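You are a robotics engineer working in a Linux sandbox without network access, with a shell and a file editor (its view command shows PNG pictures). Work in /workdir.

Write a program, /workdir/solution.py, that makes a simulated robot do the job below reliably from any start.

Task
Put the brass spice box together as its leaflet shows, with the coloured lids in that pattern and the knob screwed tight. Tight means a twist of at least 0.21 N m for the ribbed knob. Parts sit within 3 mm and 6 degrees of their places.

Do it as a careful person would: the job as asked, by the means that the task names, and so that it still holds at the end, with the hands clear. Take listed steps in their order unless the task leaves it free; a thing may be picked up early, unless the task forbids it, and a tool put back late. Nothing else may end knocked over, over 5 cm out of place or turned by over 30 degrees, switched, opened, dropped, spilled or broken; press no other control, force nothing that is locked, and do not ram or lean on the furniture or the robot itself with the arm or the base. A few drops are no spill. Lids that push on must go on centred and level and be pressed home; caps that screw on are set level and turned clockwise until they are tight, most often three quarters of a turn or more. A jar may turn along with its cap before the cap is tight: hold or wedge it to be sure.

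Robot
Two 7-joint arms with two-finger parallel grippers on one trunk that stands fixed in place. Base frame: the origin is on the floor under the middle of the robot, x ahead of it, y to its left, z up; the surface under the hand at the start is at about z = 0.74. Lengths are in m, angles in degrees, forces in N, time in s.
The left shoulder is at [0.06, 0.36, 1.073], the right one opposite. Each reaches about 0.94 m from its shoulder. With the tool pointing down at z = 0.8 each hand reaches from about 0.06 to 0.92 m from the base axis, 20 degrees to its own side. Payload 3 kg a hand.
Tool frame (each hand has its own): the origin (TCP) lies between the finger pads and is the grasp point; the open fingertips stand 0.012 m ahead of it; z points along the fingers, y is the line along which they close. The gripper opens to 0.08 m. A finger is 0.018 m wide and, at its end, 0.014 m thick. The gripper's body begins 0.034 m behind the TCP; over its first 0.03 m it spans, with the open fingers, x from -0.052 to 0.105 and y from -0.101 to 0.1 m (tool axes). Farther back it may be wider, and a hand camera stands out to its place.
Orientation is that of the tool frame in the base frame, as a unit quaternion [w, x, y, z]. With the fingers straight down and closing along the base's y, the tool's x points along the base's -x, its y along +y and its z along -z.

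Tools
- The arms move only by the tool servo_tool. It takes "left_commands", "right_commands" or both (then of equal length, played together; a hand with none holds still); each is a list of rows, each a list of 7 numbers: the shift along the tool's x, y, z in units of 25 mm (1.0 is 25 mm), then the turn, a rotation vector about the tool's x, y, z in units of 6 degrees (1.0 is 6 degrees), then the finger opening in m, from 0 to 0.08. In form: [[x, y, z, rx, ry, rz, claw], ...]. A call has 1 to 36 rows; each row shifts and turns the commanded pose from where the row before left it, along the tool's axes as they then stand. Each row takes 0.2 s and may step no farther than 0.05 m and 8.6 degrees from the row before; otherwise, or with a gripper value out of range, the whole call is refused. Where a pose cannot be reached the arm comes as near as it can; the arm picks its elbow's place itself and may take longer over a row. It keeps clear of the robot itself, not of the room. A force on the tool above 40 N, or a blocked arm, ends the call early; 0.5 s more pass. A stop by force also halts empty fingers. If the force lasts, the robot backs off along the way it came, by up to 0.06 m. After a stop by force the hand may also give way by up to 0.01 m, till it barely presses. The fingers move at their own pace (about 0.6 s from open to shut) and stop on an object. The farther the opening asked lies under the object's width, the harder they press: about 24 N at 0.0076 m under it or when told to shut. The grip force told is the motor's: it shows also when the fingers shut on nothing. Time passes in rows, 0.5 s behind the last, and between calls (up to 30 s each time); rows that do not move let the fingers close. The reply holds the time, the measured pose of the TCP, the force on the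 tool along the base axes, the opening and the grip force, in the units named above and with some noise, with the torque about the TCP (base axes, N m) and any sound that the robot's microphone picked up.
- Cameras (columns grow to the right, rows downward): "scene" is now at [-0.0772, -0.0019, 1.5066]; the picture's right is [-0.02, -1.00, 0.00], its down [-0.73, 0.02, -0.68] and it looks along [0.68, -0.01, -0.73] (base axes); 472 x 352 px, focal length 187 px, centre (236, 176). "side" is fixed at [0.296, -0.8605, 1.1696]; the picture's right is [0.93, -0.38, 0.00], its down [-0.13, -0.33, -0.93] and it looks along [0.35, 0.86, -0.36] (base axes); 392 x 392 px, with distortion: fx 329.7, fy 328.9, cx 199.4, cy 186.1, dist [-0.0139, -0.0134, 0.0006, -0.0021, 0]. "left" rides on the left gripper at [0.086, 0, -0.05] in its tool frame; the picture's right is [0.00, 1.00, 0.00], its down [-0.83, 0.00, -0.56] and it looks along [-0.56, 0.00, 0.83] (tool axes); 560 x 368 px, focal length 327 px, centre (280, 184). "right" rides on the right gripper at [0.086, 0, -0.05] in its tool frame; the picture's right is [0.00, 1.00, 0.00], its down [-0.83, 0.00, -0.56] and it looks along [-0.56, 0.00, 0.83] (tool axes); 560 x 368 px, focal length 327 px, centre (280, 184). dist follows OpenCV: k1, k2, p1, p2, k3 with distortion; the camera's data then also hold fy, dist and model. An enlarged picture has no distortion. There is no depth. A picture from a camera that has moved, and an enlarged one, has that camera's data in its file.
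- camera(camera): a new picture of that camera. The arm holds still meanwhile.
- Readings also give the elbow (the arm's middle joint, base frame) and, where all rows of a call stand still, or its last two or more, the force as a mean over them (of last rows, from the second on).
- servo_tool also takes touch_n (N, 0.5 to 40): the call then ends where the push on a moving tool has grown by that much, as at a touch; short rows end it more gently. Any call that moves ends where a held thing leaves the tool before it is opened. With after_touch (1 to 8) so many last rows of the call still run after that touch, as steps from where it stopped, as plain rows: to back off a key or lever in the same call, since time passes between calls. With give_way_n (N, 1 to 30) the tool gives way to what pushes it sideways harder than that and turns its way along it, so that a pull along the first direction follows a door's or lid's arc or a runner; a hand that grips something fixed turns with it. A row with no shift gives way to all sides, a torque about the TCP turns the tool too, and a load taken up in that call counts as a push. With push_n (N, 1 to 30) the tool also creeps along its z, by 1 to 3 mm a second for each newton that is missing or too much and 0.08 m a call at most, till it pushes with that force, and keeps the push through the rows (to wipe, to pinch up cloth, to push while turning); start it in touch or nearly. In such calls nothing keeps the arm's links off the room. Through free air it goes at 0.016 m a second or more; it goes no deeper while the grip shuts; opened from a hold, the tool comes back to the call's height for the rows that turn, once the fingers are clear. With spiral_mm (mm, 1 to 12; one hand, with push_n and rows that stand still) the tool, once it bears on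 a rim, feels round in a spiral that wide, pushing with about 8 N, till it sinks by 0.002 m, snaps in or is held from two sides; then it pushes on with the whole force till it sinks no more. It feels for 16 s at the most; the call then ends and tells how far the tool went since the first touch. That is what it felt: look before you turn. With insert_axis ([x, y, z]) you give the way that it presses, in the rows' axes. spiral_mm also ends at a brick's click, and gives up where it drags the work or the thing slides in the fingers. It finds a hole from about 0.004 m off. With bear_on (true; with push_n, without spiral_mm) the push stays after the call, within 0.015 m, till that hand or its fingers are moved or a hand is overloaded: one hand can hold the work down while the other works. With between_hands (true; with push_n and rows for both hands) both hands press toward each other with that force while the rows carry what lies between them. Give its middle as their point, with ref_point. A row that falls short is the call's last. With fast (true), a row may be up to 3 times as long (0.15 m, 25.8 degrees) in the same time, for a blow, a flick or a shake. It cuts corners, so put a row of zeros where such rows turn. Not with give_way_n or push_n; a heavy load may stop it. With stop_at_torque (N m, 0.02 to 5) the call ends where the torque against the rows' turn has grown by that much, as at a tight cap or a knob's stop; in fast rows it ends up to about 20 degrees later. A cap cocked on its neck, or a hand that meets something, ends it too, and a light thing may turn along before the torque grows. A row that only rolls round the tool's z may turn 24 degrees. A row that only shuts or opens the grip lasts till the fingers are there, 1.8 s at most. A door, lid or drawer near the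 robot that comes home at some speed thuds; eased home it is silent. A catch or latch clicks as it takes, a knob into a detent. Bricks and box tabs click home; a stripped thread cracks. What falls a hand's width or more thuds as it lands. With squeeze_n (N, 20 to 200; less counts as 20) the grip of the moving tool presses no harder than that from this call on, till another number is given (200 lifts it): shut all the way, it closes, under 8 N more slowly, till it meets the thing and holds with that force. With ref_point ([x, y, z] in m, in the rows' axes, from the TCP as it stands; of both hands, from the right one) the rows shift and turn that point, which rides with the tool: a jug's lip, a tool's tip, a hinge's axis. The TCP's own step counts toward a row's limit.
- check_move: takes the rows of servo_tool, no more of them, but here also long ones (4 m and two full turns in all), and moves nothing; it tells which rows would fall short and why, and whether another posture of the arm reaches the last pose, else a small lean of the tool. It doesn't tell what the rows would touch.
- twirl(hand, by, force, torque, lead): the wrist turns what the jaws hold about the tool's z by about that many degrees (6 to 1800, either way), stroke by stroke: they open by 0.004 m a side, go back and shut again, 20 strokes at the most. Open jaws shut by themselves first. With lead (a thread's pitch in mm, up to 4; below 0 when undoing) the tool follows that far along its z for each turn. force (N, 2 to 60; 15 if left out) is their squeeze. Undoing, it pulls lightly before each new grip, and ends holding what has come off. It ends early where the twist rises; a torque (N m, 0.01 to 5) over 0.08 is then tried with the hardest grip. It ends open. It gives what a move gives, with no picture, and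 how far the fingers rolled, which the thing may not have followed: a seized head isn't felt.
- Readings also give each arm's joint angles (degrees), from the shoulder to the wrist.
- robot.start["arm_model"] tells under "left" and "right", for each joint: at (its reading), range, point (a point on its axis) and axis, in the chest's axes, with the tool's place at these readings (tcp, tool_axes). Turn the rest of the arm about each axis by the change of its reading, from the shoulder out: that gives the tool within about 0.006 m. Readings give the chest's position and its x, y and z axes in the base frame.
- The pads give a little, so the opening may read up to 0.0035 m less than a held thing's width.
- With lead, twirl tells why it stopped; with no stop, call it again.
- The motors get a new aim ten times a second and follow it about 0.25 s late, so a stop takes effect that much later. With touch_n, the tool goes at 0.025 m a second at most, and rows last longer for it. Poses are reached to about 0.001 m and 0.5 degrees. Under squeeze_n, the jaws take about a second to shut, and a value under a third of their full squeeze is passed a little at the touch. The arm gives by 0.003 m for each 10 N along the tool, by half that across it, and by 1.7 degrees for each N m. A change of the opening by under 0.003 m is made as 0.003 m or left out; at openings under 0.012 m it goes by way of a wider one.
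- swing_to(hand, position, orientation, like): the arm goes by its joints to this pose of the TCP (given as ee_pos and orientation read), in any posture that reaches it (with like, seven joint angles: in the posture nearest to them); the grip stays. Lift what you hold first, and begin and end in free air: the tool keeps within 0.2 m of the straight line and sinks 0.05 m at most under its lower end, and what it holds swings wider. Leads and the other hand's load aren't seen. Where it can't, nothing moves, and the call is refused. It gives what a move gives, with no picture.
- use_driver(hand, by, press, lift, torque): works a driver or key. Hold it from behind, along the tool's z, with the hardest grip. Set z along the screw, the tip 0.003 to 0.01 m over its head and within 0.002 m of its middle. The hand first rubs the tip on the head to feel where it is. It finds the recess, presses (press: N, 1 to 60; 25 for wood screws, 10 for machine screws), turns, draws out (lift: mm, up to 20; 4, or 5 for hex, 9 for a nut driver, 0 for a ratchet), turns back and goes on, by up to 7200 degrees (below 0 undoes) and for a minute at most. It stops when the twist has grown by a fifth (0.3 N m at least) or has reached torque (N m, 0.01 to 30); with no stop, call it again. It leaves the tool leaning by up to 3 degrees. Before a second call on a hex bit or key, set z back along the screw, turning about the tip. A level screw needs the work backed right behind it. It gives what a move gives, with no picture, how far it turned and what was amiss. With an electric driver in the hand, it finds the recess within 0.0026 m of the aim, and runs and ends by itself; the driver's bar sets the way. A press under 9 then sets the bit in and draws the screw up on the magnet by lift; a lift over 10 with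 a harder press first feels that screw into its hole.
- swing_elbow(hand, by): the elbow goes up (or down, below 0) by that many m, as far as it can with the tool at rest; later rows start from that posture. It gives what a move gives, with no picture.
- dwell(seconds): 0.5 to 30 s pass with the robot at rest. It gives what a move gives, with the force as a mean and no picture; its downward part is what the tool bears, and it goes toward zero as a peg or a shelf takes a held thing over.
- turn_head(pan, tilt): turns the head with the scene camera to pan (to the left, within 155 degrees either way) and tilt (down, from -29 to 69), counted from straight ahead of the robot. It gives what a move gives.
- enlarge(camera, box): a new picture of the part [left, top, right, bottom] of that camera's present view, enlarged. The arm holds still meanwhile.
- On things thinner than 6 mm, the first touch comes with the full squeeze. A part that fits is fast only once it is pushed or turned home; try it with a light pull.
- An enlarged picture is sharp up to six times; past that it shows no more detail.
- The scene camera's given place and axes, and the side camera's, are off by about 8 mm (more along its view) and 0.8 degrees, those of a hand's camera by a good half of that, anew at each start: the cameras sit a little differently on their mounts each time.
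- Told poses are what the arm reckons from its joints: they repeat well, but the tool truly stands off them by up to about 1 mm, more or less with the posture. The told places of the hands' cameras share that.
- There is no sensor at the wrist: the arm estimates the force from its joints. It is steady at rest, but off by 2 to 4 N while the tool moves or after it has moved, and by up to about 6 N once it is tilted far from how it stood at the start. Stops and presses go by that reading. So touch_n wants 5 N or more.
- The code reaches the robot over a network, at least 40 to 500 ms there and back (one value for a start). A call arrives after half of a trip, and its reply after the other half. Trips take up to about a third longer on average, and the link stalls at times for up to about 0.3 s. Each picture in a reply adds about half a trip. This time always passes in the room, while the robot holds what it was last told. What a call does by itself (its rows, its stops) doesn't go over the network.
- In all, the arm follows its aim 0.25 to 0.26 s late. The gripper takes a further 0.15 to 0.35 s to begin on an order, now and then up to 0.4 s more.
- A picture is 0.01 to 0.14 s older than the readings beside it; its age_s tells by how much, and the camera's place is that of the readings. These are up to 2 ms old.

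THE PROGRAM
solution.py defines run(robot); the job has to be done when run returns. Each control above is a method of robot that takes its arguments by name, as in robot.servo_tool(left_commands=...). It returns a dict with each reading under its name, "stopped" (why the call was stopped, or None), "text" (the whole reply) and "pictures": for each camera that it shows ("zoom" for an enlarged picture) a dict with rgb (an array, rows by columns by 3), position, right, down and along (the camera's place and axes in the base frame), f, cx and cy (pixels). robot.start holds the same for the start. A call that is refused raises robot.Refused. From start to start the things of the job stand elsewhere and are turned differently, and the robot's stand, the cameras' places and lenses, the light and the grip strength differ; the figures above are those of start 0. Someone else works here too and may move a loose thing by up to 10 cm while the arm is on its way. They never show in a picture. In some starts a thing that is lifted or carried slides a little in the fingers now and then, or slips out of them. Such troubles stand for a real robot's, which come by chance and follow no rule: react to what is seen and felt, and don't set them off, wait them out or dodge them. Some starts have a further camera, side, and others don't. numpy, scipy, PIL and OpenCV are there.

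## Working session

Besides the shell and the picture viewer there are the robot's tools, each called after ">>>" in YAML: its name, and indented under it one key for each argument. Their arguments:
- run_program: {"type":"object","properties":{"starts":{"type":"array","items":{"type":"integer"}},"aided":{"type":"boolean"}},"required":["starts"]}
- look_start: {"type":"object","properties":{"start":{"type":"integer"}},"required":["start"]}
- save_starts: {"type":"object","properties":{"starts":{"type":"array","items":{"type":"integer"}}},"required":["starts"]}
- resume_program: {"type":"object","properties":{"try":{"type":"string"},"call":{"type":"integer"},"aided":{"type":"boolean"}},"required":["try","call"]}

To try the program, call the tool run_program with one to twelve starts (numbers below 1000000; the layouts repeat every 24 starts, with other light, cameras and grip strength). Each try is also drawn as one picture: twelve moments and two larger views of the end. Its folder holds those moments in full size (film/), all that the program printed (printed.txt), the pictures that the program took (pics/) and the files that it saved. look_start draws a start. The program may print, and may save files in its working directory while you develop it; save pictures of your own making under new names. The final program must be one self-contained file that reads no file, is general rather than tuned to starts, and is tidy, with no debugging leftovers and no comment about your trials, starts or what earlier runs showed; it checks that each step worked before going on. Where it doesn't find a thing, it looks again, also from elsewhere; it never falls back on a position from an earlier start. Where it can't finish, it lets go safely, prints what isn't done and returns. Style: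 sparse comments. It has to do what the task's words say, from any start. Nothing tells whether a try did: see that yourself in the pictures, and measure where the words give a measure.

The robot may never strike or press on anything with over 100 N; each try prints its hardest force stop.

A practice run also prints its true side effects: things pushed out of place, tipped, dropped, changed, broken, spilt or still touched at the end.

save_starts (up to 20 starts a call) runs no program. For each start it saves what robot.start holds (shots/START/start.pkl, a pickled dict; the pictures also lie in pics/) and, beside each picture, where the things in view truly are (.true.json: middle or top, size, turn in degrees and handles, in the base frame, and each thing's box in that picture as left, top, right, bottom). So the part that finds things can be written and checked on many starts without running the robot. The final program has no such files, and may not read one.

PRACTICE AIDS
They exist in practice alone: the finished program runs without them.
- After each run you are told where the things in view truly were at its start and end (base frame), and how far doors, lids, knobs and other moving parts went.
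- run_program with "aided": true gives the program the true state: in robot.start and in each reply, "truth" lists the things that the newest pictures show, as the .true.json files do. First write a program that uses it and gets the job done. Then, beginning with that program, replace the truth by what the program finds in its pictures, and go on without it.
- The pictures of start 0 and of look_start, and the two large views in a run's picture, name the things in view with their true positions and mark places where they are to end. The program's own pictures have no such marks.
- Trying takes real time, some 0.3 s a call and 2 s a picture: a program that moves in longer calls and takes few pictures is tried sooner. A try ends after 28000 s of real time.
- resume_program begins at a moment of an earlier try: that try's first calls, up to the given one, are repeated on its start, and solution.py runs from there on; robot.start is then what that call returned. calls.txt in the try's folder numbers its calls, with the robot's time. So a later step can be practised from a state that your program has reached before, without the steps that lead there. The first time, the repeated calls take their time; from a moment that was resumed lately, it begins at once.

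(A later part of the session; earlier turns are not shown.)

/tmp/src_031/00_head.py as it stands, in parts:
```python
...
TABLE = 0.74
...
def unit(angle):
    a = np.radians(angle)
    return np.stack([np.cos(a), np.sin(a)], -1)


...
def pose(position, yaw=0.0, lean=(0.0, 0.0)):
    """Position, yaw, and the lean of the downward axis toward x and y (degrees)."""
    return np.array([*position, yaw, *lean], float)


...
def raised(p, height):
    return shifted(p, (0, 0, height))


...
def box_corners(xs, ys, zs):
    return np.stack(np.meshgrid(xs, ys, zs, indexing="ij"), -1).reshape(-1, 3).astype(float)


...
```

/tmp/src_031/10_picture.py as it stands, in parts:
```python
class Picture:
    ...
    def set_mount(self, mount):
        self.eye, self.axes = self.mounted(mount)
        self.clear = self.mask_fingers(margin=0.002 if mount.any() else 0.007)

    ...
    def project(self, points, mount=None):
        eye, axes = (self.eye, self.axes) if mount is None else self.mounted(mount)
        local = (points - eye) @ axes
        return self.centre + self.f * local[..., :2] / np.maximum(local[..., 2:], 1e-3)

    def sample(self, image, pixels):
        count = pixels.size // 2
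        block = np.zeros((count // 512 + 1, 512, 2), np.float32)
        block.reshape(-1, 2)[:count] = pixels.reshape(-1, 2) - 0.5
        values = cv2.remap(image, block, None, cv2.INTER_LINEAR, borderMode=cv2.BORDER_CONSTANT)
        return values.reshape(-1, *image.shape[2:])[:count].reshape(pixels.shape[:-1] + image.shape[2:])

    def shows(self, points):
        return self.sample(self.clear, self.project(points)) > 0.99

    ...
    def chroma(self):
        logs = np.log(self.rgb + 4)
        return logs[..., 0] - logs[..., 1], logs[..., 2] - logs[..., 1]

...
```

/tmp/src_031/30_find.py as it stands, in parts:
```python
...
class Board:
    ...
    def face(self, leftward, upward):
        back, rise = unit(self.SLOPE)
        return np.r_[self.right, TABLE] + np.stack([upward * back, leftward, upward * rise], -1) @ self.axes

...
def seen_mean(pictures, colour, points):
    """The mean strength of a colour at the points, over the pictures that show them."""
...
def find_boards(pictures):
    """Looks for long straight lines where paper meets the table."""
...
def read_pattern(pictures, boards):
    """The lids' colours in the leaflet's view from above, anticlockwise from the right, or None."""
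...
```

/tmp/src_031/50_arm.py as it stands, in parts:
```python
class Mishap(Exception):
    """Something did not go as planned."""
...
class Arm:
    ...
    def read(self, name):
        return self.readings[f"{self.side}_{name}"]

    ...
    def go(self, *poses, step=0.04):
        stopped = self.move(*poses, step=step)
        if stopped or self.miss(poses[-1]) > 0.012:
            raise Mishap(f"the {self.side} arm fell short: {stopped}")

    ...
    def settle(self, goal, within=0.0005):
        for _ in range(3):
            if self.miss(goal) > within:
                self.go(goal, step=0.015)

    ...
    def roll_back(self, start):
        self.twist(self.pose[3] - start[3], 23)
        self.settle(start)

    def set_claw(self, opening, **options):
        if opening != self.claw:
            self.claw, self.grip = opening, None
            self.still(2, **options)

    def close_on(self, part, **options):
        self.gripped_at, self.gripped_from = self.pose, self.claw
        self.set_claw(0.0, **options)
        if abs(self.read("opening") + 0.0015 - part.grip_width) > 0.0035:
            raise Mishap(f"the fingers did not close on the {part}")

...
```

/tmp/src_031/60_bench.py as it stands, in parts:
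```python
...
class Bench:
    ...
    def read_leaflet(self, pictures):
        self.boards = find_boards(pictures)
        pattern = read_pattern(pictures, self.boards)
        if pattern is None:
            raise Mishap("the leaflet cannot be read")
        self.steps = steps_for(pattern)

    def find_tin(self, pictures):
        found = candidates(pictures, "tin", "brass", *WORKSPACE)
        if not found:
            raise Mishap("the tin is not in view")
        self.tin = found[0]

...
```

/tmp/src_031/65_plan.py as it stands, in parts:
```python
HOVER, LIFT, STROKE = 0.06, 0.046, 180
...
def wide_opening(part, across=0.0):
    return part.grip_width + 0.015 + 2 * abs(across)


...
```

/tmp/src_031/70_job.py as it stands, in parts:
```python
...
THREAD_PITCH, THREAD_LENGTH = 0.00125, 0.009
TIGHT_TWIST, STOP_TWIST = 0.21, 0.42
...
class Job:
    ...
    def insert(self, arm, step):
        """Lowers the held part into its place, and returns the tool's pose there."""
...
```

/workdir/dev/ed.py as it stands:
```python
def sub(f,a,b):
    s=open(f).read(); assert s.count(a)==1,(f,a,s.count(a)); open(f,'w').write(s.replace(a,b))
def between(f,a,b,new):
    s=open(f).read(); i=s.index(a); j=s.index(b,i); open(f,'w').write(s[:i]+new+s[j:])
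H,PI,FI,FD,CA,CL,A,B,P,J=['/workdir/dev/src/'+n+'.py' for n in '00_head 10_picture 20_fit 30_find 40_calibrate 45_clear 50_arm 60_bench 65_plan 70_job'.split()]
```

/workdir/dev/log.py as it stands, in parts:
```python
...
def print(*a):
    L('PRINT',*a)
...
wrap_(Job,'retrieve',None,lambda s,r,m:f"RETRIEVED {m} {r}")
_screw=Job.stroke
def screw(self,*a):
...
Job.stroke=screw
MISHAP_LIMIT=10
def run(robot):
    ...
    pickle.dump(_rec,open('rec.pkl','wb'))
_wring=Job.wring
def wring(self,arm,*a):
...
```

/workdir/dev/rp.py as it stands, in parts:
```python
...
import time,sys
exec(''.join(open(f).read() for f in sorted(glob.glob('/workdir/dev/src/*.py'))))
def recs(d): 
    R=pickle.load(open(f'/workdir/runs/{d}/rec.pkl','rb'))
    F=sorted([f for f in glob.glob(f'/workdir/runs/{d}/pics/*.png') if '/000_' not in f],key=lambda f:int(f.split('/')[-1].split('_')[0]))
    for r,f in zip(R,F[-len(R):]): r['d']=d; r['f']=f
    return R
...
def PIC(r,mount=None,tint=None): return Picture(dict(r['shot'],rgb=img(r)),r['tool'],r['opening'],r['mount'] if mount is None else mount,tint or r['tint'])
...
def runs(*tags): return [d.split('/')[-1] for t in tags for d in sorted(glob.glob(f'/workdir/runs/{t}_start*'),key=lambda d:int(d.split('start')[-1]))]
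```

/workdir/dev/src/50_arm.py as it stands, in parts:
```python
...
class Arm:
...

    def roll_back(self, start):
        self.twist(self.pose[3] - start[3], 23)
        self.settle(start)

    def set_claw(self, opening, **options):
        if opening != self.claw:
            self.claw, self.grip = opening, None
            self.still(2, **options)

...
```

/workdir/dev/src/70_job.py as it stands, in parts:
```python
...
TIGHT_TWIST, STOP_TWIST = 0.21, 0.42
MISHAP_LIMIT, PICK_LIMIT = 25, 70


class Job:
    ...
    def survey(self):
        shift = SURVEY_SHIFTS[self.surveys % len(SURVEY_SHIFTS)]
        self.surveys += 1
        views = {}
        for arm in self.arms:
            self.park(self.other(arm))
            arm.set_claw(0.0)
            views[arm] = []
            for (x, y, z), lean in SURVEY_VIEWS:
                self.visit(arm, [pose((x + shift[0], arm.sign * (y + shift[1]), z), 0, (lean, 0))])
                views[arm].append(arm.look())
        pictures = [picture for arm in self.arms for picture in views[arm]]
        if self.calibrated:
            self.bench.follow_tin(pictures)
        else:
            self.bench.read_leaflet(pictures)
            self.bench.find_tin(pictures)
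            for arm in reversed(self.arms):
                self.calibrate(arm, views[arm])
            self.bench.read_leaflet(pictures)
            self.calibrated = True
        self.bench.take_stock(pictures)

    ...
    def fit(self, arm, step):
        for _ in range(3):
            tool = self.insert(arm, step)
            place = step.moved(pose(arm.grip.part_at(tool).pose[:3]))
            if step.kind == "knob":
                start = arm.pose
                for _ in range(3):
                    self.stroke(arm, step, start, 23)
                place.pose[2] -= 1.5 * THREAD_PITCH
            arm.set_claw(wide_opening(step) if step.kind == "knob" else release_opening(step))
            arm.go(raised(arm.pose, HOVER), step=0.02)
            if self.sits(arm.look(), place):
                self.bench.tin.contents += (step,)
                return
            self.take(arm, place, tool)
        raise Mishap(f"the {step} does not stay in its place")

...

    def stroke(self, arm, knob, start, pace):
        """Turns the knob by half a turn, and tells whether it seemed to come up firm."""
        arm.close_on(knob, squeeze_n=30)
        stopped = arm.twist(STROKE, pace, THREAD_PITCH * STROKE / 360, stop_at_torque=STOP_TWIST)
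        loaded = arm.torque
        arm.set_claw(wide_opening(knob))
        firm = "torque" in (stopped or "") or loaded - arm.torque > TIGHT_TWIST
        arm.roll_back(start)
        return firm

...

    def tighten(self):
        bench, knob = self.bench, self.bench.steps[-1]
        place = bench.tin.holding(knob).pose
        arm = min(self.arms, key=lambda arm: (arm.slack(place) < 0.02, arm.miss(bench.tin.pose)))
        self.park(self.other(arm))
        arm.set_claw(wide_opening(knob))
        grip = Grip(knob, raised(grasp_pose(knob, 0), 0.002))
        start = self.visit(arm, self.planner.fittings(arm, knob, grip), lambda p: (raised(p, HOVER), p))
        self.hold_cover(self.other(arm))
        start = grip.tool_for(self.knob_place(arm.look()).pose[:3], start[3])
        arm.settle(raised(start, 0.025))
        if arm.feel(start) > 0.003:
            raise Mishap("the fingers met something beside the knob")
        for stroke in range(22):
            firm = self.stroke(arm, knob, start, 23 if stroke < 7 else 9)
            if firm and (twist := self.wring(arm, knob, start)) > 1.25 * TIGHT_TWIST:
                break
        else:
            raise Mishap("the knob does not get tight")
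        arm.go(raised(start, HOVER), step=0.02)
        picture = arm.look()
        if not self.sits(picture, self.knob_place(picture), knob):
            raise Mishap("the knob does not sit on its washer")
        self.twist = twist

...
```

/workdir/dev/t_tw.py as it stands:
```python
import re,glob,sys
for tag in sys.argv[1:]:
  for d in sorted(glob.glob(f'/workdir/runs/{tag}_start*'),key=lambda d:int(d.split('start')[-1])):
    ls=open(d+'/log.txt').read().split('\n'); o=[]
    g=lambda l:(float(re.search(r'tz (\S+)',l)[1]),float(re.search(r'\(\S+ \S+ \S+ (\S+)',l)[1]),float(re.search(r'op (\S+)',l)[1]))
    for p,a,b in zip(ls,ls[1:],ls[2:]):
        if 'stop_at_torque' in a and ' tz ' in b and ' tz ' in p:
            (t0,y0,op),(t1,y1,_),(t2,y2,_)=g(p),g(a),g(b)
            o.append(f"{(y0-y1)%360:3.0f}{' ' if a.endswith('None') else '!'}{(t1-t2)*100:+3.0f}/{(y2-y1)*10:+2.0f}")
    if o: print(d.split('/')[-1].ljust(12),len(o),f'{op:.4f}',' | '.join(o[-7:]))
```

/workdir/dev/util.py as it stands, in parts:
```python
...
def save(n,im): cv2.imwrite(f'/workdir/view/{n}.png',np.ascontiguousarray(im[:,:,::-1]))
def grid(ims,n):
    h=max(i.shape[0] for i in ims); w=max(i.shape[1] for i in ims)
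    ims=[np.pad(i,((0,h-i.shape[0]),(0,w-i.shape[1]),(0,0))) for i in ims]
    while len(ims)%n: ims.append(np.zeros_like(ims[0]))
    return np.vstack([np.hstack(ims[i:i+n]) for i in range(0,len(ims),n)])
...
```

>>> run_program:
  starts: [100,102,103,104,107,109]
  aided: true

```text
start 100: the program ran to its end; ended at 1061 s after 778 calls; force stops 0; side effects: none; picture: runs/032_start100/film.png
truly, at the start (base frame, m): round spice tin middle [0.657, 0.05, 0.755], turned -90.0 degrees; spice cup middle [0.661, -0.136, 0.757], turned -4.0 degrees; spice cup middle [0.591, -0.228, 0.757], turned -59.0 degrees; spice cup middle [0.587, -0.307, 0.757], turned 38.0 degrees; spice cup middle [0.454, -0.203, 0.757], turned -120.0 degrees; spice cup middle [0.591, -0.131, 0.757], turned 113.0 degrees; spice cup middle [0.518, -0.304, 0.757], turned 5.0 degrees; spice cup middle [0.733, -0.137, 0.757], turned -21.0 degrees; white cup lid middle [0.799, -0.046, 0.75], turned 114.0 degrees; red cup lid middle [0.476, -0.05, 0.75], turned -163.0 degrees; green cup lid middle [0.662, -0.288, 0.75], turned 9.0 degrees; blue cup lid middle [0.801, 0.07, 0.75], turned -62.0 degrees; red cup lid middle [0.878, -0.24, 0.75], turned 53.0 degrees; green cup lid middle [0.734, -0.31, 0.75], turned 20.0 degrees; blue cup lid middle [0.751, -0.237, 0.75], turned 32.0 degrees; glazed cover middle [0.622, 0.28, 0.773], turned -79.0 degrees
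truly, at the end (base frame, m): round spice tin middle [0.657, 0.049, 0.755], turned -91.0 degrees; spice cup middle [0.61, 0.078, 0.761], turned 103.0 degrees; spice cup middle [0.707, 0.077, 0.761], turned -54.0 degrees; spice cup middle [0.706, 0.02, 0.761], turned 128.0 degrees; spice cup middle [0.657, 0.049, 0.761], turned -93.0 degrees; spice cup middle [0.659, 0.105, 0.761], turned 160.0 degrees; spice cup middle [0.656, -0.008, 0.761], turned 73.0 degrees; spice cup middle [0.609, 0.023, 0.761], turned 139.0 degrees; white cup lid middle [0.658, 0.049, 0.782], turned 141.0 degrees; red cup lid middle [0.656, -0.008, 0.782], turned -155.0 degrees; green cup lid middle [0.707, 0.02, 0.782], turned 54.0 degrees; blue cup lid middle [0.609, 0.022, 0.782], turned -35.0 degrees; red cup lid middle [0.66, 0.105, 0.782], turned 97.0 degrees; green cup lid middle [0.61, 0.078, 0.782], turned 38.0 degrees; blue cup lid middle [0.707, 0.077, 0.782], turned 70.0 degrees; glazed cover middle [0.657, 0.048, 0.795], turned -145.0 degrees

start 102: the program ran to its end; ended at 1179 s after 769 calls; force stops 0; side effects: none; picture: runs/032_start102/film.png
truly, at the start (base frame, m): round spice tin middle [0.448, 0.015, 0.755], turned -85.0 degrees; spice cup middle [0.563, -0.149, 0.757], turned -11.0 degrees; spice cup middle [0.6, -0.069, 0.757], turned 101.0 degrees; spice cup middle [0.924, -0.261, 0.757], turned 53.0 degrees; spice cup middle [0.417, -0.297, 0.757], turned -141.0 degrees; spice cup middle [0.603, -0.253, 0.757], turned 95.0 degrees; spice cup middle [0.524, -0.328, 0.757], turned 118.0 degrees; spice cup middle [0.693, -0.051, 0.757], turned 78.0 degrees; white cup lid middle [0.646, 0.037, 0.75], turned 173.0 degrees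; red cup lid middle [0.729, -0.146, 0.75], turned 79.0 degrees; green cup lid middle [0.668, -0.336, 0.75], turned -103.0 degrees; blue cup lid middle [0.764, 0.113, 0.75], turned 24.0 degrees; red cup lid middle [0.843, -0.356, 0.75], turned 172.0 degrees; green cup lid middle [0.496, -0.136, 0.75], turned 70.0 degrees; blue cup lid middle [0.506, -0.242, 0.75], turned 39.0 degrees; glazed cover middle [0.616, 0.242, 0.773], turned -89.0 degrees
truly, at the end (base frame, m): round spice tin middle [0.449, 0.015, 0.755], turned -85.0 degrees; spice cup middle [0.445, 0.071, 0.761], turned 41.0 degrees; spice cup middle [0.495, 0.047, 0.761], turned 95.0 degrees; spice cup middle [0.403, -0.017, 0.761], turned -132.0 degrees; spice cup middle [0.448, 0.015, 0.761], turned -93.0 degrees; spice cup middle [0.5, -0.009, 0.761], turned -143.0 degrees; spice cup middle [0.453, -0.041, 0.761], turned 144.0 degrees; spice cup middle [0.398, 0.038, 0.761], turned -175.0 degrees; white cup lid middle [0.448, 0.015, 0.782], turned 144.0 degrees; red cup lid middle [0.454, -0.041, 0.782], turned 114.0 degrees; green cup lid middle [0.398, 0.038, 0.782], turned -87.0 degrees; blue cup lid middle [0.403, -0.017, 0.782], turned -35.0 degrees; red cup lid middle [0.445, 0.072, 0.782], turned -126.0 degrees; green cup lid middle [0.5, -0.009, 0.782], turned 96.0 degrees; blue cup lid middle [0.495, 0.047, 0.782], turned 82.0 degrees; glazed cover middle [0.449, 0.014, 0.795], turned -180.0 degrees

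start 103: the program ran to its end; ended at 964 s after 744 calls; force stops 0; side effects: none; picture: runs/032_start103/film.png
truly, at the start (base frame, m): round spice tin middle [0.607, 0.0, 0.755], turned -90.0 degrees; spice cup middle [0.596, -0.155, 0.757], turned -42.0 degrees; spice cup middle [0.564, -0.27, 0.757], turned 176.0 degrees; spice cup middle [0.641, -0.373, 0.757], turned -6.0 degrees; spice cup middle [0.912, -0.291, 0.757], turned 102.0 degrees; spice cup middle [0.821, -0.36, 0.757], turned -72.0 degrees; spice cup middle [0.448, 0.012, 0.757], turned 21.0 degrees; spice cup middle [0.75, 0.092, 0.757], turned -48.0 degrees; white cup lid middle [0.744, -0.085, 0.75], turned 92.0 degrees; red cup lid middle [0.435, -0.208, 0.75], turned 178.0 degrees; green cup lid middle [0.842, -0.263, 0.75], turned -23.0 degrees; blue cup lid middle [0.744, 0.01, 0.75], turned -10.0 degrees; red cup lid middle [0.75, -0.301, 0.75], turned 102.0 degrees; green cup lid middle [0.642, -0.234, 0.75], turned 153.0 degrees; blue cup lid middle [0.767, -0.213, 0.75], turned 75.0 degrees; glazed cover middle [0.549, 0.23, 0.773], turned -84.0 degrees
truly, at the end (base frame, m): round spice tin middle [0.608, -0.001, 0.755], turned -91.0 degrees; spice cup middle [0.657, -0.03, 0.761], turned -105.0 degrees; spice cup middle [0.609, -0.002, 0.761], turned -147.0 degrees; spice cup middle [0.657, 0.026, 0.761], turned -30.0 degrees; spice cup middle [0.559, -0.029, 0.761], turned -150.0 degrees; spice cup middle [0.561, 0.027, 0.761], turned 56.0 degrees; spice cup middle [0.608, -0.057, 0.761], turned 10.0 degrees; spice cup middle [0.61, 0.055, 0.761], turned -72.0 degrees; white cup lid middle [0.609, -0.002, 0.782], turned 118.0 degrees;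 red cup lid middle [0.609, -0.057, 0.782], turned -161.0 degrees; green cup lid middle [0.561, 0.027, 0.782], turned 21.0 degrees; blue cup lid middle [0.559, -0.029, 0.782], turned -54.0 degrees; red cup lid middle [0.61, 0.055, 0.782], turned 149.0 degrees; green cup lid middle [0.657, -0.03, 0.782], turned -172.0 degrees; blue cup lid middle [0.657, 0.026, 0.782], turned 110.0 degrees; glazed cover middle [0.608, -0.002, 0.795], turned -120.0 degrees

start 104: the program ran to its end; ended at 1344 s after 792 calls; force stops 0; side effects: none; picture: runs/032_start104/film.png
truly, at the start (base frame, m): round spice tin middle [0.647, 0.1, 0.755], turned -92.0 degrees; spice cup middle [0.582, -0.049, 0.757], turned 26.0 degrees; spice cup middle [0.583, -0.169, 0.757], turned 86.0 degrees; spice cup middle [0.432, -0.133, 0.757], turned -133.0 degrees; spice cup middle [0.649, -0.079, 0.757], turned 85.0 degrees; spice cup middle [0.727, -0.145, 0.757], turned 76.0 degrees; spice cup middle [0.662, -0.234, 0.757], turned 86.0 degrees; spice cup middle [0.873, -0.205, 0.757], turned 5.0 degrees; white cup lid middle [0.429, 0.016, 0.75], turned 6.0 degrees; red cup lid middle [0.732, -0.045, 0.75], turned -130.0 degrees; green cup lid middle [0.79, -0.149, 0.75], turned 88.0 degrees; blue cup lid middle [0.821, 0.201, 0.75], turned -75.0 degrees; red cup lid middle [0.771, -0.263, 0.75], turned -54.0 degrees; green cup lid middle [0.509, -0.161, 0.75], turned 50.0 degrees; blue cup lid middle [0.805, 0.054, 0.75], turned 67.0 degrees; glazed cover middle [0.561, 0.339, 0.773], turned -86.0 degrees
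truly, at the end (base frame, m): round spice tin middle [0.648, 0.1, 0.755], turned -92.0 degrees; spice cup middle [0.696, 0.07, 0.761], turned 118.0 degrees; spice cup middle [0.646, 0.043, 0.761], turned 115.0 degrees; spice cup middle [0.647, 0.1, 0.761], turned -112.0 degrees; spice cup middle [0.697, 0.127, 0.761], turned 21.0 degrees; spice cup middle [0.601, 0.129, 0.761], turned -175.0 degrees; spice cup middle [0.65, 0.156, 0.761], turned 140.0 degrees; spice cup middle [0.598, 0.074, 0.761], turned 170.0 degrees; white cup lid middle [0.648, 0.1, 0.782], turned 5.0 degrees; red cup lid middle [0.65, 0.156, 0.782], turned -99.0 degrees; green cup lid middle [0.601, 0.129, 0.782], turned 129.0 degrees; blue cup lid middle [0.698, 0.127, 0.782], turned -114.0 degrees; red cup lid middle [0.646, 0.044, 0.782], turned -20.0 degrees; green cup lid middle [0.696, 0.071, 0.782], turned 75.0 degrees; blue cup lid middle [0.599, 0.074, 0.782], turned 94.0 degrees; glazed cover middle [0.648, 0.1, 0.795], turned -125.0 degrees

start 107: the program ran to its end; ended at 1112 s after 809 calls; force stops 0; side effects: none; picture: runs/032_start107/film.png
truly, at the start (base frame, m): round spice tin middle [0.489, 0.071, 0.755], turned -44.0 degrees; spice cup middle [0.863, -0.201, 0.757], turned 72.0 degrees; spice cup middle [0.505, -0.113, 0.757], turned -39.0 degrees; spice cup middle [0.425, -0.268, 0.757], turned -4.0 degrees; spice cup middle [0.733, -0.133, 0.757], turned -77.0 degrees; spice cup middle [0.589, -0.113, 0.757], turned -55.0 degrees; spice cup middle [0.603, -0.242, 0.757], turned 57.0 degrees; spice cup middle [0.661, -0.117, 0.757], turned -156.0 degrees; white cup lid middle [0.717, 0.2, 0.75], turned -43.0 degrees; red cup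 lid middle [0.771, -0.205, 0.75], turned -91.0 degrees; green cup lid middle [0.35, -0.141, 0.75], turned -110.0 degrees; blue cup lid middle [0.739, 0.122, 0.75], turned 124.0 degrees; red cup lid middle [0.877, -0.267, 0.75], turned 170.0 degrees; green cup lid middle [0.71, -0.241, 0.75], turned 99.0 degrees; blue cup lid middle [0.706, 0.04, 0.75], turned 44.0 degrees; glazed cover middle [0.54, 0.33, 0.773], turned -85.0 degrees
truly, at the end (base frame, m): round spice tin middle [0.49, 0.072, 0.755], turned -45.0 degrees; spice cup middle [0.437, 0.058, 0.761], turned -143.0 degrees; spice cup middle [0.477, 0.019, 0.761], turned -12.0 degrees; spice cup middle [0.491, 0.072, 0.761], turned 49.0 degrees; spice cup middle [0.451, 0.112, 0.761], turned 20.0 degrees; spice cup middle [0.545, 0.087, 0.761], turned -72.0 degrees; spice cup middle [0.531, 0.033, 0.761], turned 159.0 degrees; spice cup middle [0.505, 0.127, 0.761], turned -109.0 degrees; white cup lid middle [0.491, 0.072, 0.782], turned -79.0 degrees; red cup lid middle [0.477, 0.019, 0.782], turned -46.0 degrees; green cup lid middle [0.531, 0.034, 0.782], turned -92.0 degrees; blue cup lid middle [0.546, 0.088, 0.782], turned 91.0 degrees; red cup lid middle [0.506, 0.127, 0.782], turned -145.0 degrees; green cup lid middle [0.451, 0.113, 0.782], turned 154.0 degrees; blue cup lid middle [0.437, 0.058, 0.782], turned 16.0 degrees; glazed cover middle [0.49, 0.072, 0.795], turned -135.0 degrees

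start 109: the program ran to its end; ended at 1145 s after 805 calls; force stops 0; side effects: none; picture: runs/032_start109/film.png
truly, at the start (base frame, m): round spice tin middle [0.512, 0.0, 0.755], turned 117.0 degrees; spice cup middle [0.579, -0.353, 0.757], turned -103.0 degrees; spice cup middle [0.624, -0.246, 0.757], turned -13.0 degrees; spice cup middle [0.504, -0.276, 0.757], turned 43.0 degrees; spice cup middle [0.738, 0.07, 0.757], turned 20.0 degrees; spice cup middle [0.719, -0.202, 0.757], turned -138.0 degrees; spice cup middle [0.697, -0.089, 0.757], turned -28.0 degrees; spice cup middle [0.549, -0.179, 0.757], turned -76.0 degrees; white cup lid middle [0.744, -0.019, 0.75], turned -166.0 degrees; red cup lid middle [0.861, -0.347, 0.75], turned -169.0 degrees; green cup lid middle [0.783, -0.374, 0.75], turned 153.0 degrees; blue cup lid middle [0.813, -0.016, 0.75], turned 92.0 degrees; red cup lid middle [0.795, -0.219, 0.75], turned 61.0 degrees; green cup lid middle [0.651, -0.371, 0.75], turned 171.0 degrees; blue cup lid middle [0.748, -0.294, 0.75], turned -148.0 degrees; glazed cover middle [0.668, 0.25, 0.773], turned -89.0 degrees
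truly, at the end (base frame, m): round spice tin middle [0.512, -0.002, 0.755], turned 116.0 degrees; spice cup middle [0.537, -0.053, 0.761], turned -75.0 degrees; spice cup middle [0.543, 0.044, 0.761], turned 20.0 degrees; spice cup middle [0.512, -0.003, 0.761], turned 85.0 degrees; spice cup middle [0.481, -0.049, 0.761], turned -52.0 degrees; spice cup middle [0.488, 0.048, 0.761], turned -53.0 degrees; spice cup middle [0.456, 0.001, 0.761], turned -65.0 degrees; spice cup middle [0.568, -0.006, 0.761], turned -106.0 degrees; white cup lid middle [0.512, -0.003, 0.782], turned -140.0 degrees; red cup lid middle [0.487, 0.048, 0.782], turned 108.0 degrees; green cup lid middle [0.456, 0.001, 0.782], turned -173.0 degrees; blue cup lid middle [0.481, -0.048, 0.782], turned 114.0 degrees; red cup lid middle [0.537, -0.053, 0.782], turned 98.0 degrees; green cup lid middle [0.568, -0.007, 0.782], turned -26.0 degrees; blue cup lid middle [0.544, 0.044, 0.782], turned -100.0 degrees; glazed cover middle [0.512, -0.003, 0.795], turned -163.0 degrees
```

```bash
cd /workdir; cp /tmp/sol_031.py solution.py; for s in 100 102 103 104 107 109; do echo == $s; grep -h "WRING\|UNDO\|PRINT\|FALLEN\|RIGHT\|Error" runs/032_start$s/log.txt | cut -c1-170; done; python dev/t_tw.py 032
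```

```text
== 100
[672 915s] WRING 0.58 grip 29 35 26 36 42 51 30 55 50 40 26 19 47 72 61 59 50 40 36 30 48 14 24 47 6 6 6 5 -9
[702 954s] UNDO -13 -21 -25 -47 -35 -30 -23 -18 -17 -13 -10 -1 -2 12 16 8 -8 -6 -21 -14 -39 -45 -35 -38
[737 1002s] WRING 0.44 grip 29 19 42 28 30 46 39 18 49 47 48 27 27 30 24 56 48 56 59 58 45 39 33 45 13 14 14 14 -6
[770 1047s] WRING 0.23 grip 29 41 45 34 14 22 23 28 44 39 35 54 52 32 24 33 27 13 18 17 22 24 32 56 25 24 23 24 1
[778 1061s] PRINT The spice box is put together, and its knob is tightened with 0.58 N m.
== 102
[106 164s] PRINT Looking again, as the cup is not where it was seen.
[667 1024s] WRING 0.31 grip 26 28 38 59 33 58 27 20 12 -2 48 36 54 29 32 44 33 35 17 12 21 22 29 30 20 18 19 17 4
[697 1067s] UNDO -12 -24 -22 -26 15 -7 -4 6 -7 8 5 1 -2 -2 -1 10 5 -4 15 6 6 -10 -21 -36
[728 1115s] WRING 0.41 grip 27 37 33 27 33 32 17 19 17 8 17 43 40 35 33 37 47 27 23 19 -8 32 22 38 -1 -3 -1 -2 2
[761 1164s] WRING 0.30 grip 27 -15 28 43 35 4 9 19 39 25 33 21 11 47 35 51 27 26 45 23 5 36 2 38 14 16 16 13 6
[769 1179s] PRINT The spice box is put together, and its knob is tightened with 0.31 N m.
== 103
[637 828s] WRING 0.41 grip 26 30 41 35 37 40 37 38 35 27 6 -3 17 42 49 45 45 48 47 37 25 18 27 45 6 5 4 6 3
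[667 864s] UNDO -44 -58 -43 -46 -33 -31 -39 -15 -25 -21 -18 -23 -23 -30 -27 -20 -28 -36 -39 -39 -27 -15 -19 -21
[703 910s] WRING 0.53 grip 26 43 66 67 62 68 60 59 49 38 41 21 32 55 54 49 38 39 44 34 37 20 31 54 13 13 12 13 21
[736 951s] WRING 0.37 grip 25 18 11 39 42 32 41 37 29 22 11 12 9 34 42 61 49 51 53 38 39 28 23 44 17 17 17 17 22
[744 964s] PRINT The spice box is put together, and its knob is tightened with 0.41 N m.
== 104
[241 408s] PRINT Looking again, as the white lid is not where it was seen.
[688 1169s] WRING 0.37 grip 26 55 54 48 39 18 9 10 51 55 56 55 43 36 40 51 40 19 11 52 47 50 47 35 18 18 21 18 32
[718 1217s] UNDO -15 -15 -40 -11 -41 -45 -51 -67 -54 -40 -56 -40 -46 -23 -23 -50 -22 -39 -36 -27 -35 -45 -33 -43
[752 1274s] WRING 0.47 grip 24 50 11 27 24 18 28 55 59 50 55 31 36 49 30 24 18 44 56 42 56 52 42 31 8 8 9 7 -3
[784 1328s] WRING 0.46 grip 26 41 27 43 58 43 14 18 23 51 42 40 61 52 35 32 33 32 35 37 64 42 33 54 3 6 5 6 -4
[792 1344s] PRINT The spice box is put together, and its knob is tightened with 0.37 N m.
== 107
[26 27s] PRINT Looking again, as the leaflet cannot be read.
[83 117s] FALLEN orange washer n3 at [ 0.588 -0.325  0.743] -> (0.5920 -0.3271 0.7376 0.0 -11.4 -16.7) lean 20 score 0.00 cpu 5 T[spice cup 0 [-10. -84. -16.]]
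[94 138s] FALLEN orange washer n3 at [0.489 0.072 0.766] -> (0.4393 0.0169 0.7418 0.0 10.8 2.7) lean 11 score 0.00 cpu 10 T[round spice tin 0 [-50. -54. -10.]]
[103 163s] FALLEN orange washer n3 at [0.538 0.332 0.783] -> (0.4644 0.2787 0.7885 0.0 -18.9 7.1) lean 20 score 0.00 cpu 9 T[glazed cover 0 [-74. -52.  19.]]
[112 187s] FALLEN orange washer n3 at [0.844 0.35  0.743] -> (0.8413 0.3545 0.7420 0.0 -0.6 0.3) lean 1 score 0.93 cpu 4 T[white cup lid 0 [124. 155.  -4.]]
[704 972s] WRING 0.61 grip 27 21 41 44 35 27 38 23 31 16 5 10 33 41 31 17 24 9 16 2 18 4 17 14 -21 -22 -21 -21 1
[734 1011s] UNDO -28 -25 -30 -27 -22 -26 -8 -8 7 8 4 15 9 14 7 -19 -22 -34 -36 -35 -36 -37 -21 -17
[771 1059s] WRING 0.27 grip 27 24 32 43 37 25 40 22 27 7 -5 -6 29 34 33 38 33 31 34 4 20 3 19 46 10 10 10 10 6
[801 1099s] WRING 0.62 grip 27 -1 1 23 24 15 18 44 23 10 9 14 -3 35 48 48 22 30 19 20 21 19 1 27 -18 -18 -18 -18 1
[809 1112s] PRINT The spice box is put together, and its knob is tightened with 0.61 N m.
== 109
[26 29s] PRINT Looking again, as the leaflet cannot be read.
[661 939s] WRING 0.21 grip 24 25 22 20 -3 10 19 23 8 16 25 32 35 9 18 26 20 20 2 18 30 13 32 43 10 10 10 10 -15
[701 996s] WRING 0.33 grip 25 10 20 44 37 45 27 24 15 5 7 -24 -13 28 30 27 16 16 41 40 19 26 20 60 9 10 10 9 -12
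[731 1036s] UNDO -34 -36 -38 -39 -36 -28 -36 -23 -18 -29 -26 -17 -16 -13 -11 -17 -41 -34 -28 -22 -15 -27 -24 -24
[767 1088s] WRING 0.49 grip 25 28 12 31 35 19 27 8 12 9 27 13 -2 20 35 41 33 22 27 12 23 17 17 19 -12 -14 -13 -13 -16
[797 1131s] WRING 0.58 grip 25 22 13 4 30 54 50 16 37 39 13 8 21 11 18 39 55 21 18 27 21 20 19 3 -13 -13 -13 -14 -10
[805 1145s] PRINT The spice box is put together, and its knob is tightened with 0.33 N m.
032_start100 12 0.0286 180  -4/+0 | 180  -3/+0 | 180  -3/-1 | 180  -2/+1 | 180 -10/+0 | 180  +3/+0 |  90! +3/+4
032_start102 13 0.0294 180  -8/-2 | 180  -2/+2 | 180  -4/+0 | 180  -4/+0 | 180  -6/+1 | 180  +6/-1 | 179 +39/-7
032_start103 11 0.0289 180  +0/-1 | 180  -7/+0 | 180  +1/+0 | 180 -10/+0 | 180  -2/+0 | 180  -1/+0 | 179 +22/-5
032_start104 12 0.0285 180  -3/+1 | 180  +2/+0 | 180  +8/+0 | 180  -2/+1 | 180  -1/+0 | 180  -6/+1 |  26! -2/+0
032_start107 11 0.0286 181  -1/-3 | 180  +3/-1 | 180  -5/+2 | 180  +3/-1 | 180  -1/+1 | 180  -2/-1 | 180 +28/+0
032_start109 13 0.0286 180  -9/+4 | 180  +6/+1 | 180  +2/+0 | 180  +2/+1 | 180  +6/+0 |  15! +3/+0 |   3! -6/+0
```

```bash
cd /workdir/dev; cat > /tmp/p.py <<'E'
import sys; sys.path.insert(0,'/workdir/dev')
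from ed import *
between(J,'    def stroke(','    def tighten','''    def screw_home(self, arm, start):
        """Turns the knob till it is tight, and returns the twist that it bore."""
        knob = self.bench.steps[-1]
        for count in range(22):
            stopped, twist = stroke(arm, knob, start, STROKE, 23 if count < 7 else 9, stop_at_torque=STOP_TWIST)
            if stopped or twist > TIGHT_TWIST:
                # The hand springs back from a stop and loosens the knob, so the last strokes go without one.
                twist = max(stroke(arm, knob, start, angle, 4)[1] for angle in LAST_STROKES)
                if twist > 1.25 * TIGHT_TWIST:
                    return twist
        raise Mishap("the knob does not get tight")

''')
between(J,'        for stroke in range(22):','        arm.go(raised(start, HOVER)','''        twist = self.screw_home(arm, start)
''')
sub(J,'self.stroke(arm, step, start, 23)','stroke(arm, step, start, STROKE, 23, stop_at_torque=STOP_TWIST)')
sub(J,'''MISHAP_LIMIT, PICK_LIMIT = 25, 70

''','''LAST_STROKES = (80, 45, 55)
MISHAP_LIMIT, PICK_LIMIT = 25, 70


def stroke(arm, knob, start, angle, pace, **options):
    """Turns the knob and goes back open. Returns why the hand stopped, and the twist that letting go released."""
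    arm.close_on(knob, squeeze_n=30)
    stopped = arm.twist(angle, pace, THREAD_PITCH * angle / 360, **options)
    loaded = arm.torque
    arm.set_claw(wide_opening(knob))
    twist = loaded - arm.torque
    arm.twist(arm.pose[3] - start[3], 23)
    arm.settle(start)
    return stopped, twist

''')
between(A,'    def roll_back(','    def set_claw(','')
L='/workdir/dev/log.py'
between(L,'_screw=Job.stroke','MISHAP_LIMIT=10','''_stroke=stroke
def stroke(arm,knob,start,angle,pace,**o):
    _S['v']=1
    try: r=_stroke(arm,knob,start,angle,pace,**o)
    finally: _S['v']=0
    L(f"STROKE {angle} {'!' if r[0] else ''} {r[1]:.2f}"); return r
''')
s=open(L).read(); open(L,'w').write(s[:s.index('_wring=Job.wring')])
E
python /tmp/p.py; cat > t_lf.py <<'E'
from rp import *
import rp
from multiprocessing import Pool
def merits(pictures,boards):
    out=[]
    dots = (0.020 * unit(np.arange(6) * 60) * [-1, 1])[:, None] + 0.005 * unit(np.arange(6) * 60)
    for board in boards:
      row=[]
      for picture in pictures:
        middles = box_corners(np.arange(0.0, board.width, 0.002), np.arange(0.025, 0.07, 0.002), [0])[:, :2]
        spots = board.face(*np.moveaxis(middles[:, None, None] + dots, -1, 0))
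        around = board.face(*np.moveaxis(middles[:, None] + 0.041 * unit(np.arange(12) * 30), -1, 0))
        red, blue = (picture.sample(c, picture.project(spots)).mean(-1) for c in picture.chroma())
        inks = np.array([red + 0.5 * blue, -red - 0.3 * blue, blue])
        order = np.argsort(-inks, axis=-1)
        ranked = np.take_along_axis(inks, order, -1)
        apart = (np.sort(np.hstack(order[..., :2]), axis=1) == np.arange(6)).all(1)
        paper = picture.sample(picture.colours["white"], picture.project(around)).mean(1)
        m0 = (ranked[..., 1] - ranked[..., 2]).min(0) * apart * picture.shows(spots).all((1, 2))
        m=m0*(paper>0.6)
        row.append(f"{m.max():.2f}"+(f"({m0.max():.2f} p{paper[m0.argmax()]:.1f})" if m0.max()>m.max()+0.03 and m0.max()>0.08 else ''))
      out.append((board.right.round(2).tolist(),board.left.round(2).tolist(),row))
    return out
def job(d):
    R=recs(d)[:6]; P=[PIC(r) for r in R]; B=find_boards(P)
    return d,read_pattern(P,B),merits(P,B)
if __name__=='__main__':
    with Pool(2) as P:
        for d,p,m in P.map(job,runs(*sys.argv[1:]),1):
            print(d,p and ''.join(c[0] for c in p),*[f"\n    {b}" for b in m] if not p or len(sys.argv)<3 else [max((x for b in m for x in b[2]),key=lambda s:float(s[:4]))])
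E
python t_lf.py 026 027 028 032
```

```text
026_start48 rgbrgb 0.36
026_start49 rgbrgb 0.38
026_start50 rgbrgb 0.40
026_start51 rgbrgb 0.40
026_start52 rgbrgb 0.37
026_start53 rgbrgb 0.38
026_start54 rgbrgb 0.39
026_start58 rgbrgb 0.38
026_start64 rgbrgb 0.39
026_start67 rgbrgb 0.38
026_start68 rgbrgb 0.38
026_start69 rgbrgb 0.38
027_start48 rgbrgb 0.36
027_start53 rgbrgb 0.39
027_start55 rgbrgb 0.40
027_start56 rgbrgb 0.37
027_start59 rgbrgb 0.37
027_start61 rgbrgb 0.38
027_start62 rgbrgb 0.39
027_start63 rgbrgb 0.38
027_start65 rgbrgb 0.37
027_start66 rgbrgb 0.40
027_start70 rgbrgb 0.38
027_start71 rgbrgb 0.40
028_start72 rgbrgb 0.39
028_start75 rgbrgb 0.38
028_start79 rgbrgb 0.41
028_start86 None 
    ([0.83, -0.87], [0.83, -0.55], ['0.00', '0.00', '0.00', '0.00', '0.00', '0.00']) 
    ([0.82, -0.03], [0.82, 0.25], ['0.03', '0.00', '0.00', '0.00', '0.00', '0.03'])
032_start100 rgbrgb 0.38
032_start102 rgbrgb 0.40
032_start103 rgbrgb 0.38
032_start104 rgbrgb 0.42
032_start107 None 
    ([0.81, -0.87], [0.81, -0.45], ['0.00', '0.00', '0.00', '0.00', '0.00', '0.00']) 
    ([0.81, -0.01], [0.82, 0.29], ['0.00', '0.00', '0.00', '0.03', '0.00', '0.03'])
032_start109 None 
    ([0.87, -0.89], [0.87, -0.55], ['0.00', '0.00', '0.00', '0.00', '0.00', '0.00']) 
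    ([0.85, -0.03], [0.86, 0.24], ['0.01', '0.00', '0.00', '0.00', '0.00', '0.01'])
```

```bash
cd /workdir/dev; cat > t_lf2.py <<'E'
from rp import *
ims=[]
for d in ('028_start86','032_start107','032_start109'):
    R=recs(d); P=[PIC(r) for r in R[:6]]
    xs, ys = np.arange(1.1, 0.6, -0.002), np.arange(0.7, -0.9, -0.002)
    g=box_corners(xs, ys, [TABLE]).reshape(len(xs), len(ys), 3)
    paper, seen = seen_mean(P, "white", g)
    col=np.max([p.sample(p.rgb,p.project(g))*(p.sample(p.clear,p.project(g))>0.99)[...,None] for p in P],0)
    ims+= [np.clip(col,0,255).astype(np.uint8),np.repeat((paper*255*seen+60*~seen).astype(np.uint8)[...,None],3,2)]
    print(d,P[0].tint,P[3].tint, [l for l in open(f'/workdir/runs/{d}/log.txt') if 'SURVEY' in l][0][:150])
save('a',grid(ims,2))
E
python t_lf2.py
```

```text
028_start86 (np.float32(-0.06341915), np.float32(0.03658085)) (np.float32(-0.06805222), np.float32(0.03194778)) [74 90s] SURVEY posts 218 boards [([0.82, -0.18], [0.82, 0.25]), ([0.82, -0.8], [0.82, -0.55])] cover [0.616 0.248] 0.93; knob [0.787 0.254] 1.00; cup
032_start107 (np.float32(-0.094352886), np.float32(0.0056471117)) (np.float32(-0.0917521), np.float32(0.008247901)) [74 92s] SURVEY posts 265 boards [([0.8, -0.13], [0.81, 0.29]), ([0.81, -0.8], [0.81, -0.45])] cover [0.538 0.332] 0.94; knob [0.712 0.281] 1.00; cup 
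032_start109 (np.float32(-0.07925181), np.float32(0.020748187)) (np.float32(-0.08655037), np.float32(-0.017127737)) [74 99s] SURVEY posts 218 boards [([0.85, -0.19], [0.87, 0.24]), ([0.87, -0.83], [0.87, -0.55])] cover [0.664 0.248] 0.96; knob [0.808 0.155] 1.00; cu
```

View /workdir/view/a.png

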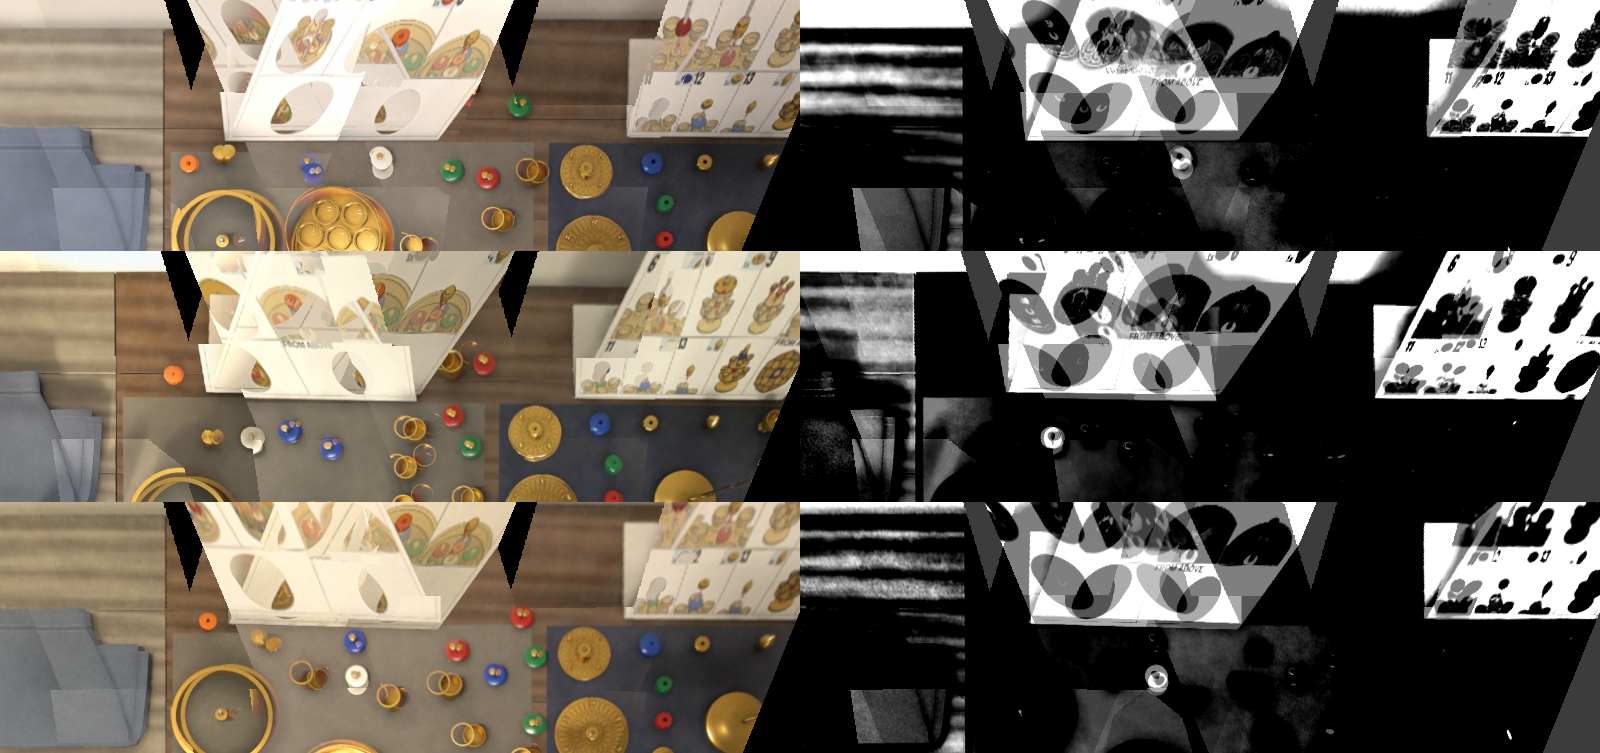

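```bash
cd /workdir/dev; cat > /tmp/p.py <<'E'
import sys; sys.path.insert(0,'/workdir/dev')
from ed import *
sub(J,'''            self.bench.read_leaflet(pictures)
            self.bench.find_tin(pictures)
''','''            self.bench.boards = [board for arm in self.arms for board in find_boards(views[arm])]
            self.bench.find_tin(pictures)
''')
E
python /tmp/p.py; cat > t_lf3.py <<'E'
from rp import *
from multiprocessing import Pool
f=lambda B:' '.join(f"[{b.right[0]:.2f},{b.right[1]:.2f}|{b.left[0]:.2f},{b.left[1]:.2f}]" for b in B if b.left[1]>-0.3)
def job(d):
    R=recs(d); P=[PIC(r) for r in R[:6]]
    M={s:next(r['mount'] for r in R if r['side']==s and r['mount'].any()) for s in ('left','right')}
    a,b=find_boards(P[:3]),find_boards(P[3:])
    for p,r in zip(P,R): p.set_mount(M[r['side']])
    B=find_boards(P); pt=read_pattern(P,B)
    return f"{d:13} R {f(a)} L {f(b)} cal {f(B)} {pt and ''.join(c[0] for c in pt)} n {len(a)} {len(b)} {len(B)}"
if __name__=='__main__':
    with Pool(2) as P: print('\n'.join(P.map(job,runs('026','027','028','032'),1)))
E
python t_lf3.py
```

```text
026_start48   R [0.81,-0.21|0.83,0.21] L [0.80,-0.21|0.82,0.20] cal [0.81,-0.21|0.83,0.21] rgbrgb n 2 1 2
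026_start49   R [0.83,-0.23|0.81,0.21] L [0.83,-0.22|0.81,0.20] cal [0.84,-0.23|0.81,0.21] rgbrgb n 2 1 2
026_start50   R [0.82,-0.18|0.83,0.22] L [0.82,-0.19|0.82,0.24] cal [0.82,-0.18|0.83,0.25] rgbrgb n 2 1 2
026_start51   R [0.84,-0.13|0.83,0.21] L [0.84,-0.14|0.82,0.29] cal [0.84,-0.14|0.82,0.29] rgbrgb n 2 1 2
026_start52   R [0.85,-0.17|0.87,0.23] L [0.85,-0.18|0.87,0.25] cal [0.85,-0.17|0.87,0.25] rgbrgb n 2 1 2
026_start53   R [0.82,-0.21|0.84,0.22] L [0.82,-0.21|0.84,0.21] cal [0.82,-0.21|0.84,0.22] rgbrgb n 2 1 2
026_start54   R [0.82,-0.15|0.82,0.22] L [0.82,-0.15|0.82,0.28] cal [0.82,-0.15|0.82,0.28] rgbrgb n 2 1 2
026_start58   R [0.84,-0.15|0.83,0.21] L [0.84,-0.16|0.83,0.27] cal [0.84,-0.16|0.82,0.27] rgbrgb n 2 1 2
026_start64   R [0.83,-0.12|0.83,0.22] L [0.82,-0.13|0.82,0.30] cal [0.82,-0.12|0.82,0.30] rgbrgb n 2 1 2
026_start67   R [0.81,-0.14|0.83,0.22] L [0.82,-0.14|0.84,0.29] cal [0.81,-0.15|0.83,0.28] rgbrgb n 2 1 2
026_start68   R [0.83,-0.13|0.84,0.22] L [0.84,-0.13|0.84,0.30] cal [0.83,-0.13|0.84,0.30] rgbrgb n 2 1 2
026_start69   R [0.82,-0.25|0.83,0.18] L [0.83,-0.21|0.84,0.17] cal [0.83,-0.25|0.83,0.18] rgbrgb n 2 1 2
027_start48   R [0.81,-0.21|0.83,0.21] L [0.80,-0.21|0.82,0.20] cal [0.81,-0.21|0.83,0.21] rgbrgb n 2 1 2
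027_start53   R [0.82,-0.21|0.84,0.22] L [0.82,-0.21|0.84,0.21] cal [0.82,-0.21|0.84,0.22] rgbrgb n 2 1 2
027_start55   R [0.82,-0.20|0.82,0.22] L [0.84,-0.22|0.84,0.22] cal [0.83,-0.21|0.83,0.22] rgbrgb n 2 1 2
027_start56   R [0.88,-0.12|0.87,0.23] L [0.86,-0.12|0.86,0.30] cal [0.87,-0.13|0.86,0.30] rgbrgb n 2 1 2
027_start59   R [0.81,-0.13|0.81,0.21] L [0.80,-0.13|0.80,0.29] cal [0.80,-0.13|0.81,0.29] rgbrgb n 2 1 2
027_start61   R [0.84,-0.19|0.86,0.23] L [0.84,-0.19|0.86,0.23] cal [0.85,-0.19|0.87,0.24] rgbrgb n 2 1 2
027_start62   R [0.82,-0.18|0.82,0.21] L [0.83,-0.19|0.82,0.25] cal [0.82,-0.17|0.82,0.25] rgbrgb n 2 1 2
027_start63   R [0.86,-0.27|0.88,0.17] L [0.87,-0.23|0.88,0.16] cal [0.87,-0.26|0.88,0.16] rgbrgb n 2 1 2
027_start65   R [0.87,-0.20|0.89,0.22] L [0.88,-0.21|0.89,0.22] cal [0.88,-0.21|0.89,0.23] rgbrgb n 2 1 2
027_start66   R [0.81,-0.19|0.81,0.21] L [0.81,-0.21|0.81,0.22] cal [0.81,-0.20|0.81,0.23] rgbrgb n 2 1 2
027_start70   R [0.84,-0.16|0.83,0.22] L [0.84,-0.18|0.83,0.26] cal [0.84,-0.17|0.82,0.25] rgbrgb n 2 1 2
027_start71   R [0.86,-0.22|0.88,0.21] L [0.86,-0.23|0.87,0.20] cal [0.86,-0.23|0.88,0.21] rgbrgb n 2 1 2
028_start72   R [0.81,-0.21|0.84,0.22] L [0.81,-0.21|0.83,0.21] cal [0.81,-0.22|0.83,0.21] rgbrgb n 2 1 2
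028_start75   R [0.85,-0.13|0.84,0.22] L [0.83,-0.15|0.81,0.28] cal [0.83,-0.14|0.82,0.29] rgbrgb n 2 1 2
028_start79   R [0.83,-0.20|0.83,0.22] L [0.83,-0.21|0.83,0.22] cal [0.83,-0.21|0.83,0.22] rgbrgb n 2 1 2
028_start86   R [0.84,-0.17|0.84,0.22] L [0.82,-0.18|0.82,0.25] cal [0.83,-0.18|0.82,0.25] rgbrgb n 2 1 2
032_start100  R [0.86,-0.17|0.88,0.24] L [0.85,-0.17|0.88,0.26] cal [0.85,-0.17|0.87,0.25] rgbrgb n 2 1 2
032_start102  R [0.82,-0.15|0.83,0.22] L [0.83,-0.15|0.83,0.28] cal [0.82,-0.15|0.82,0.28] rgbrgb n 2 1 2
032_start103  R [0.82,-0.20|0.83,0.22] L [0.82,-0.21|0.82,0.22] cal [0.83,-0.21|0.83,0.22] rgbrgb n 2 1 2
032_start104  R [0.87,-0.12|0.87,0.23] L [0.88,-0.13|0.87,0.30] cal [0.87,-0.13|0.86,0.30] rgbrgb n 2 1 2
032_start107  R [0.80,-0.13|0.81,0.21] L [0.81,-0.14|0.82,0.29] cal [0.80,-0.13|0.81,0.29] rgbrgb n 2 1 2
032_start109  R [0.86,-0.18|0.88,0.24] L [0.84,-0.18|0.86,0.24] cal [0.85,-0.19|0.87,0.23] rgbrgb n 2 1 2
```

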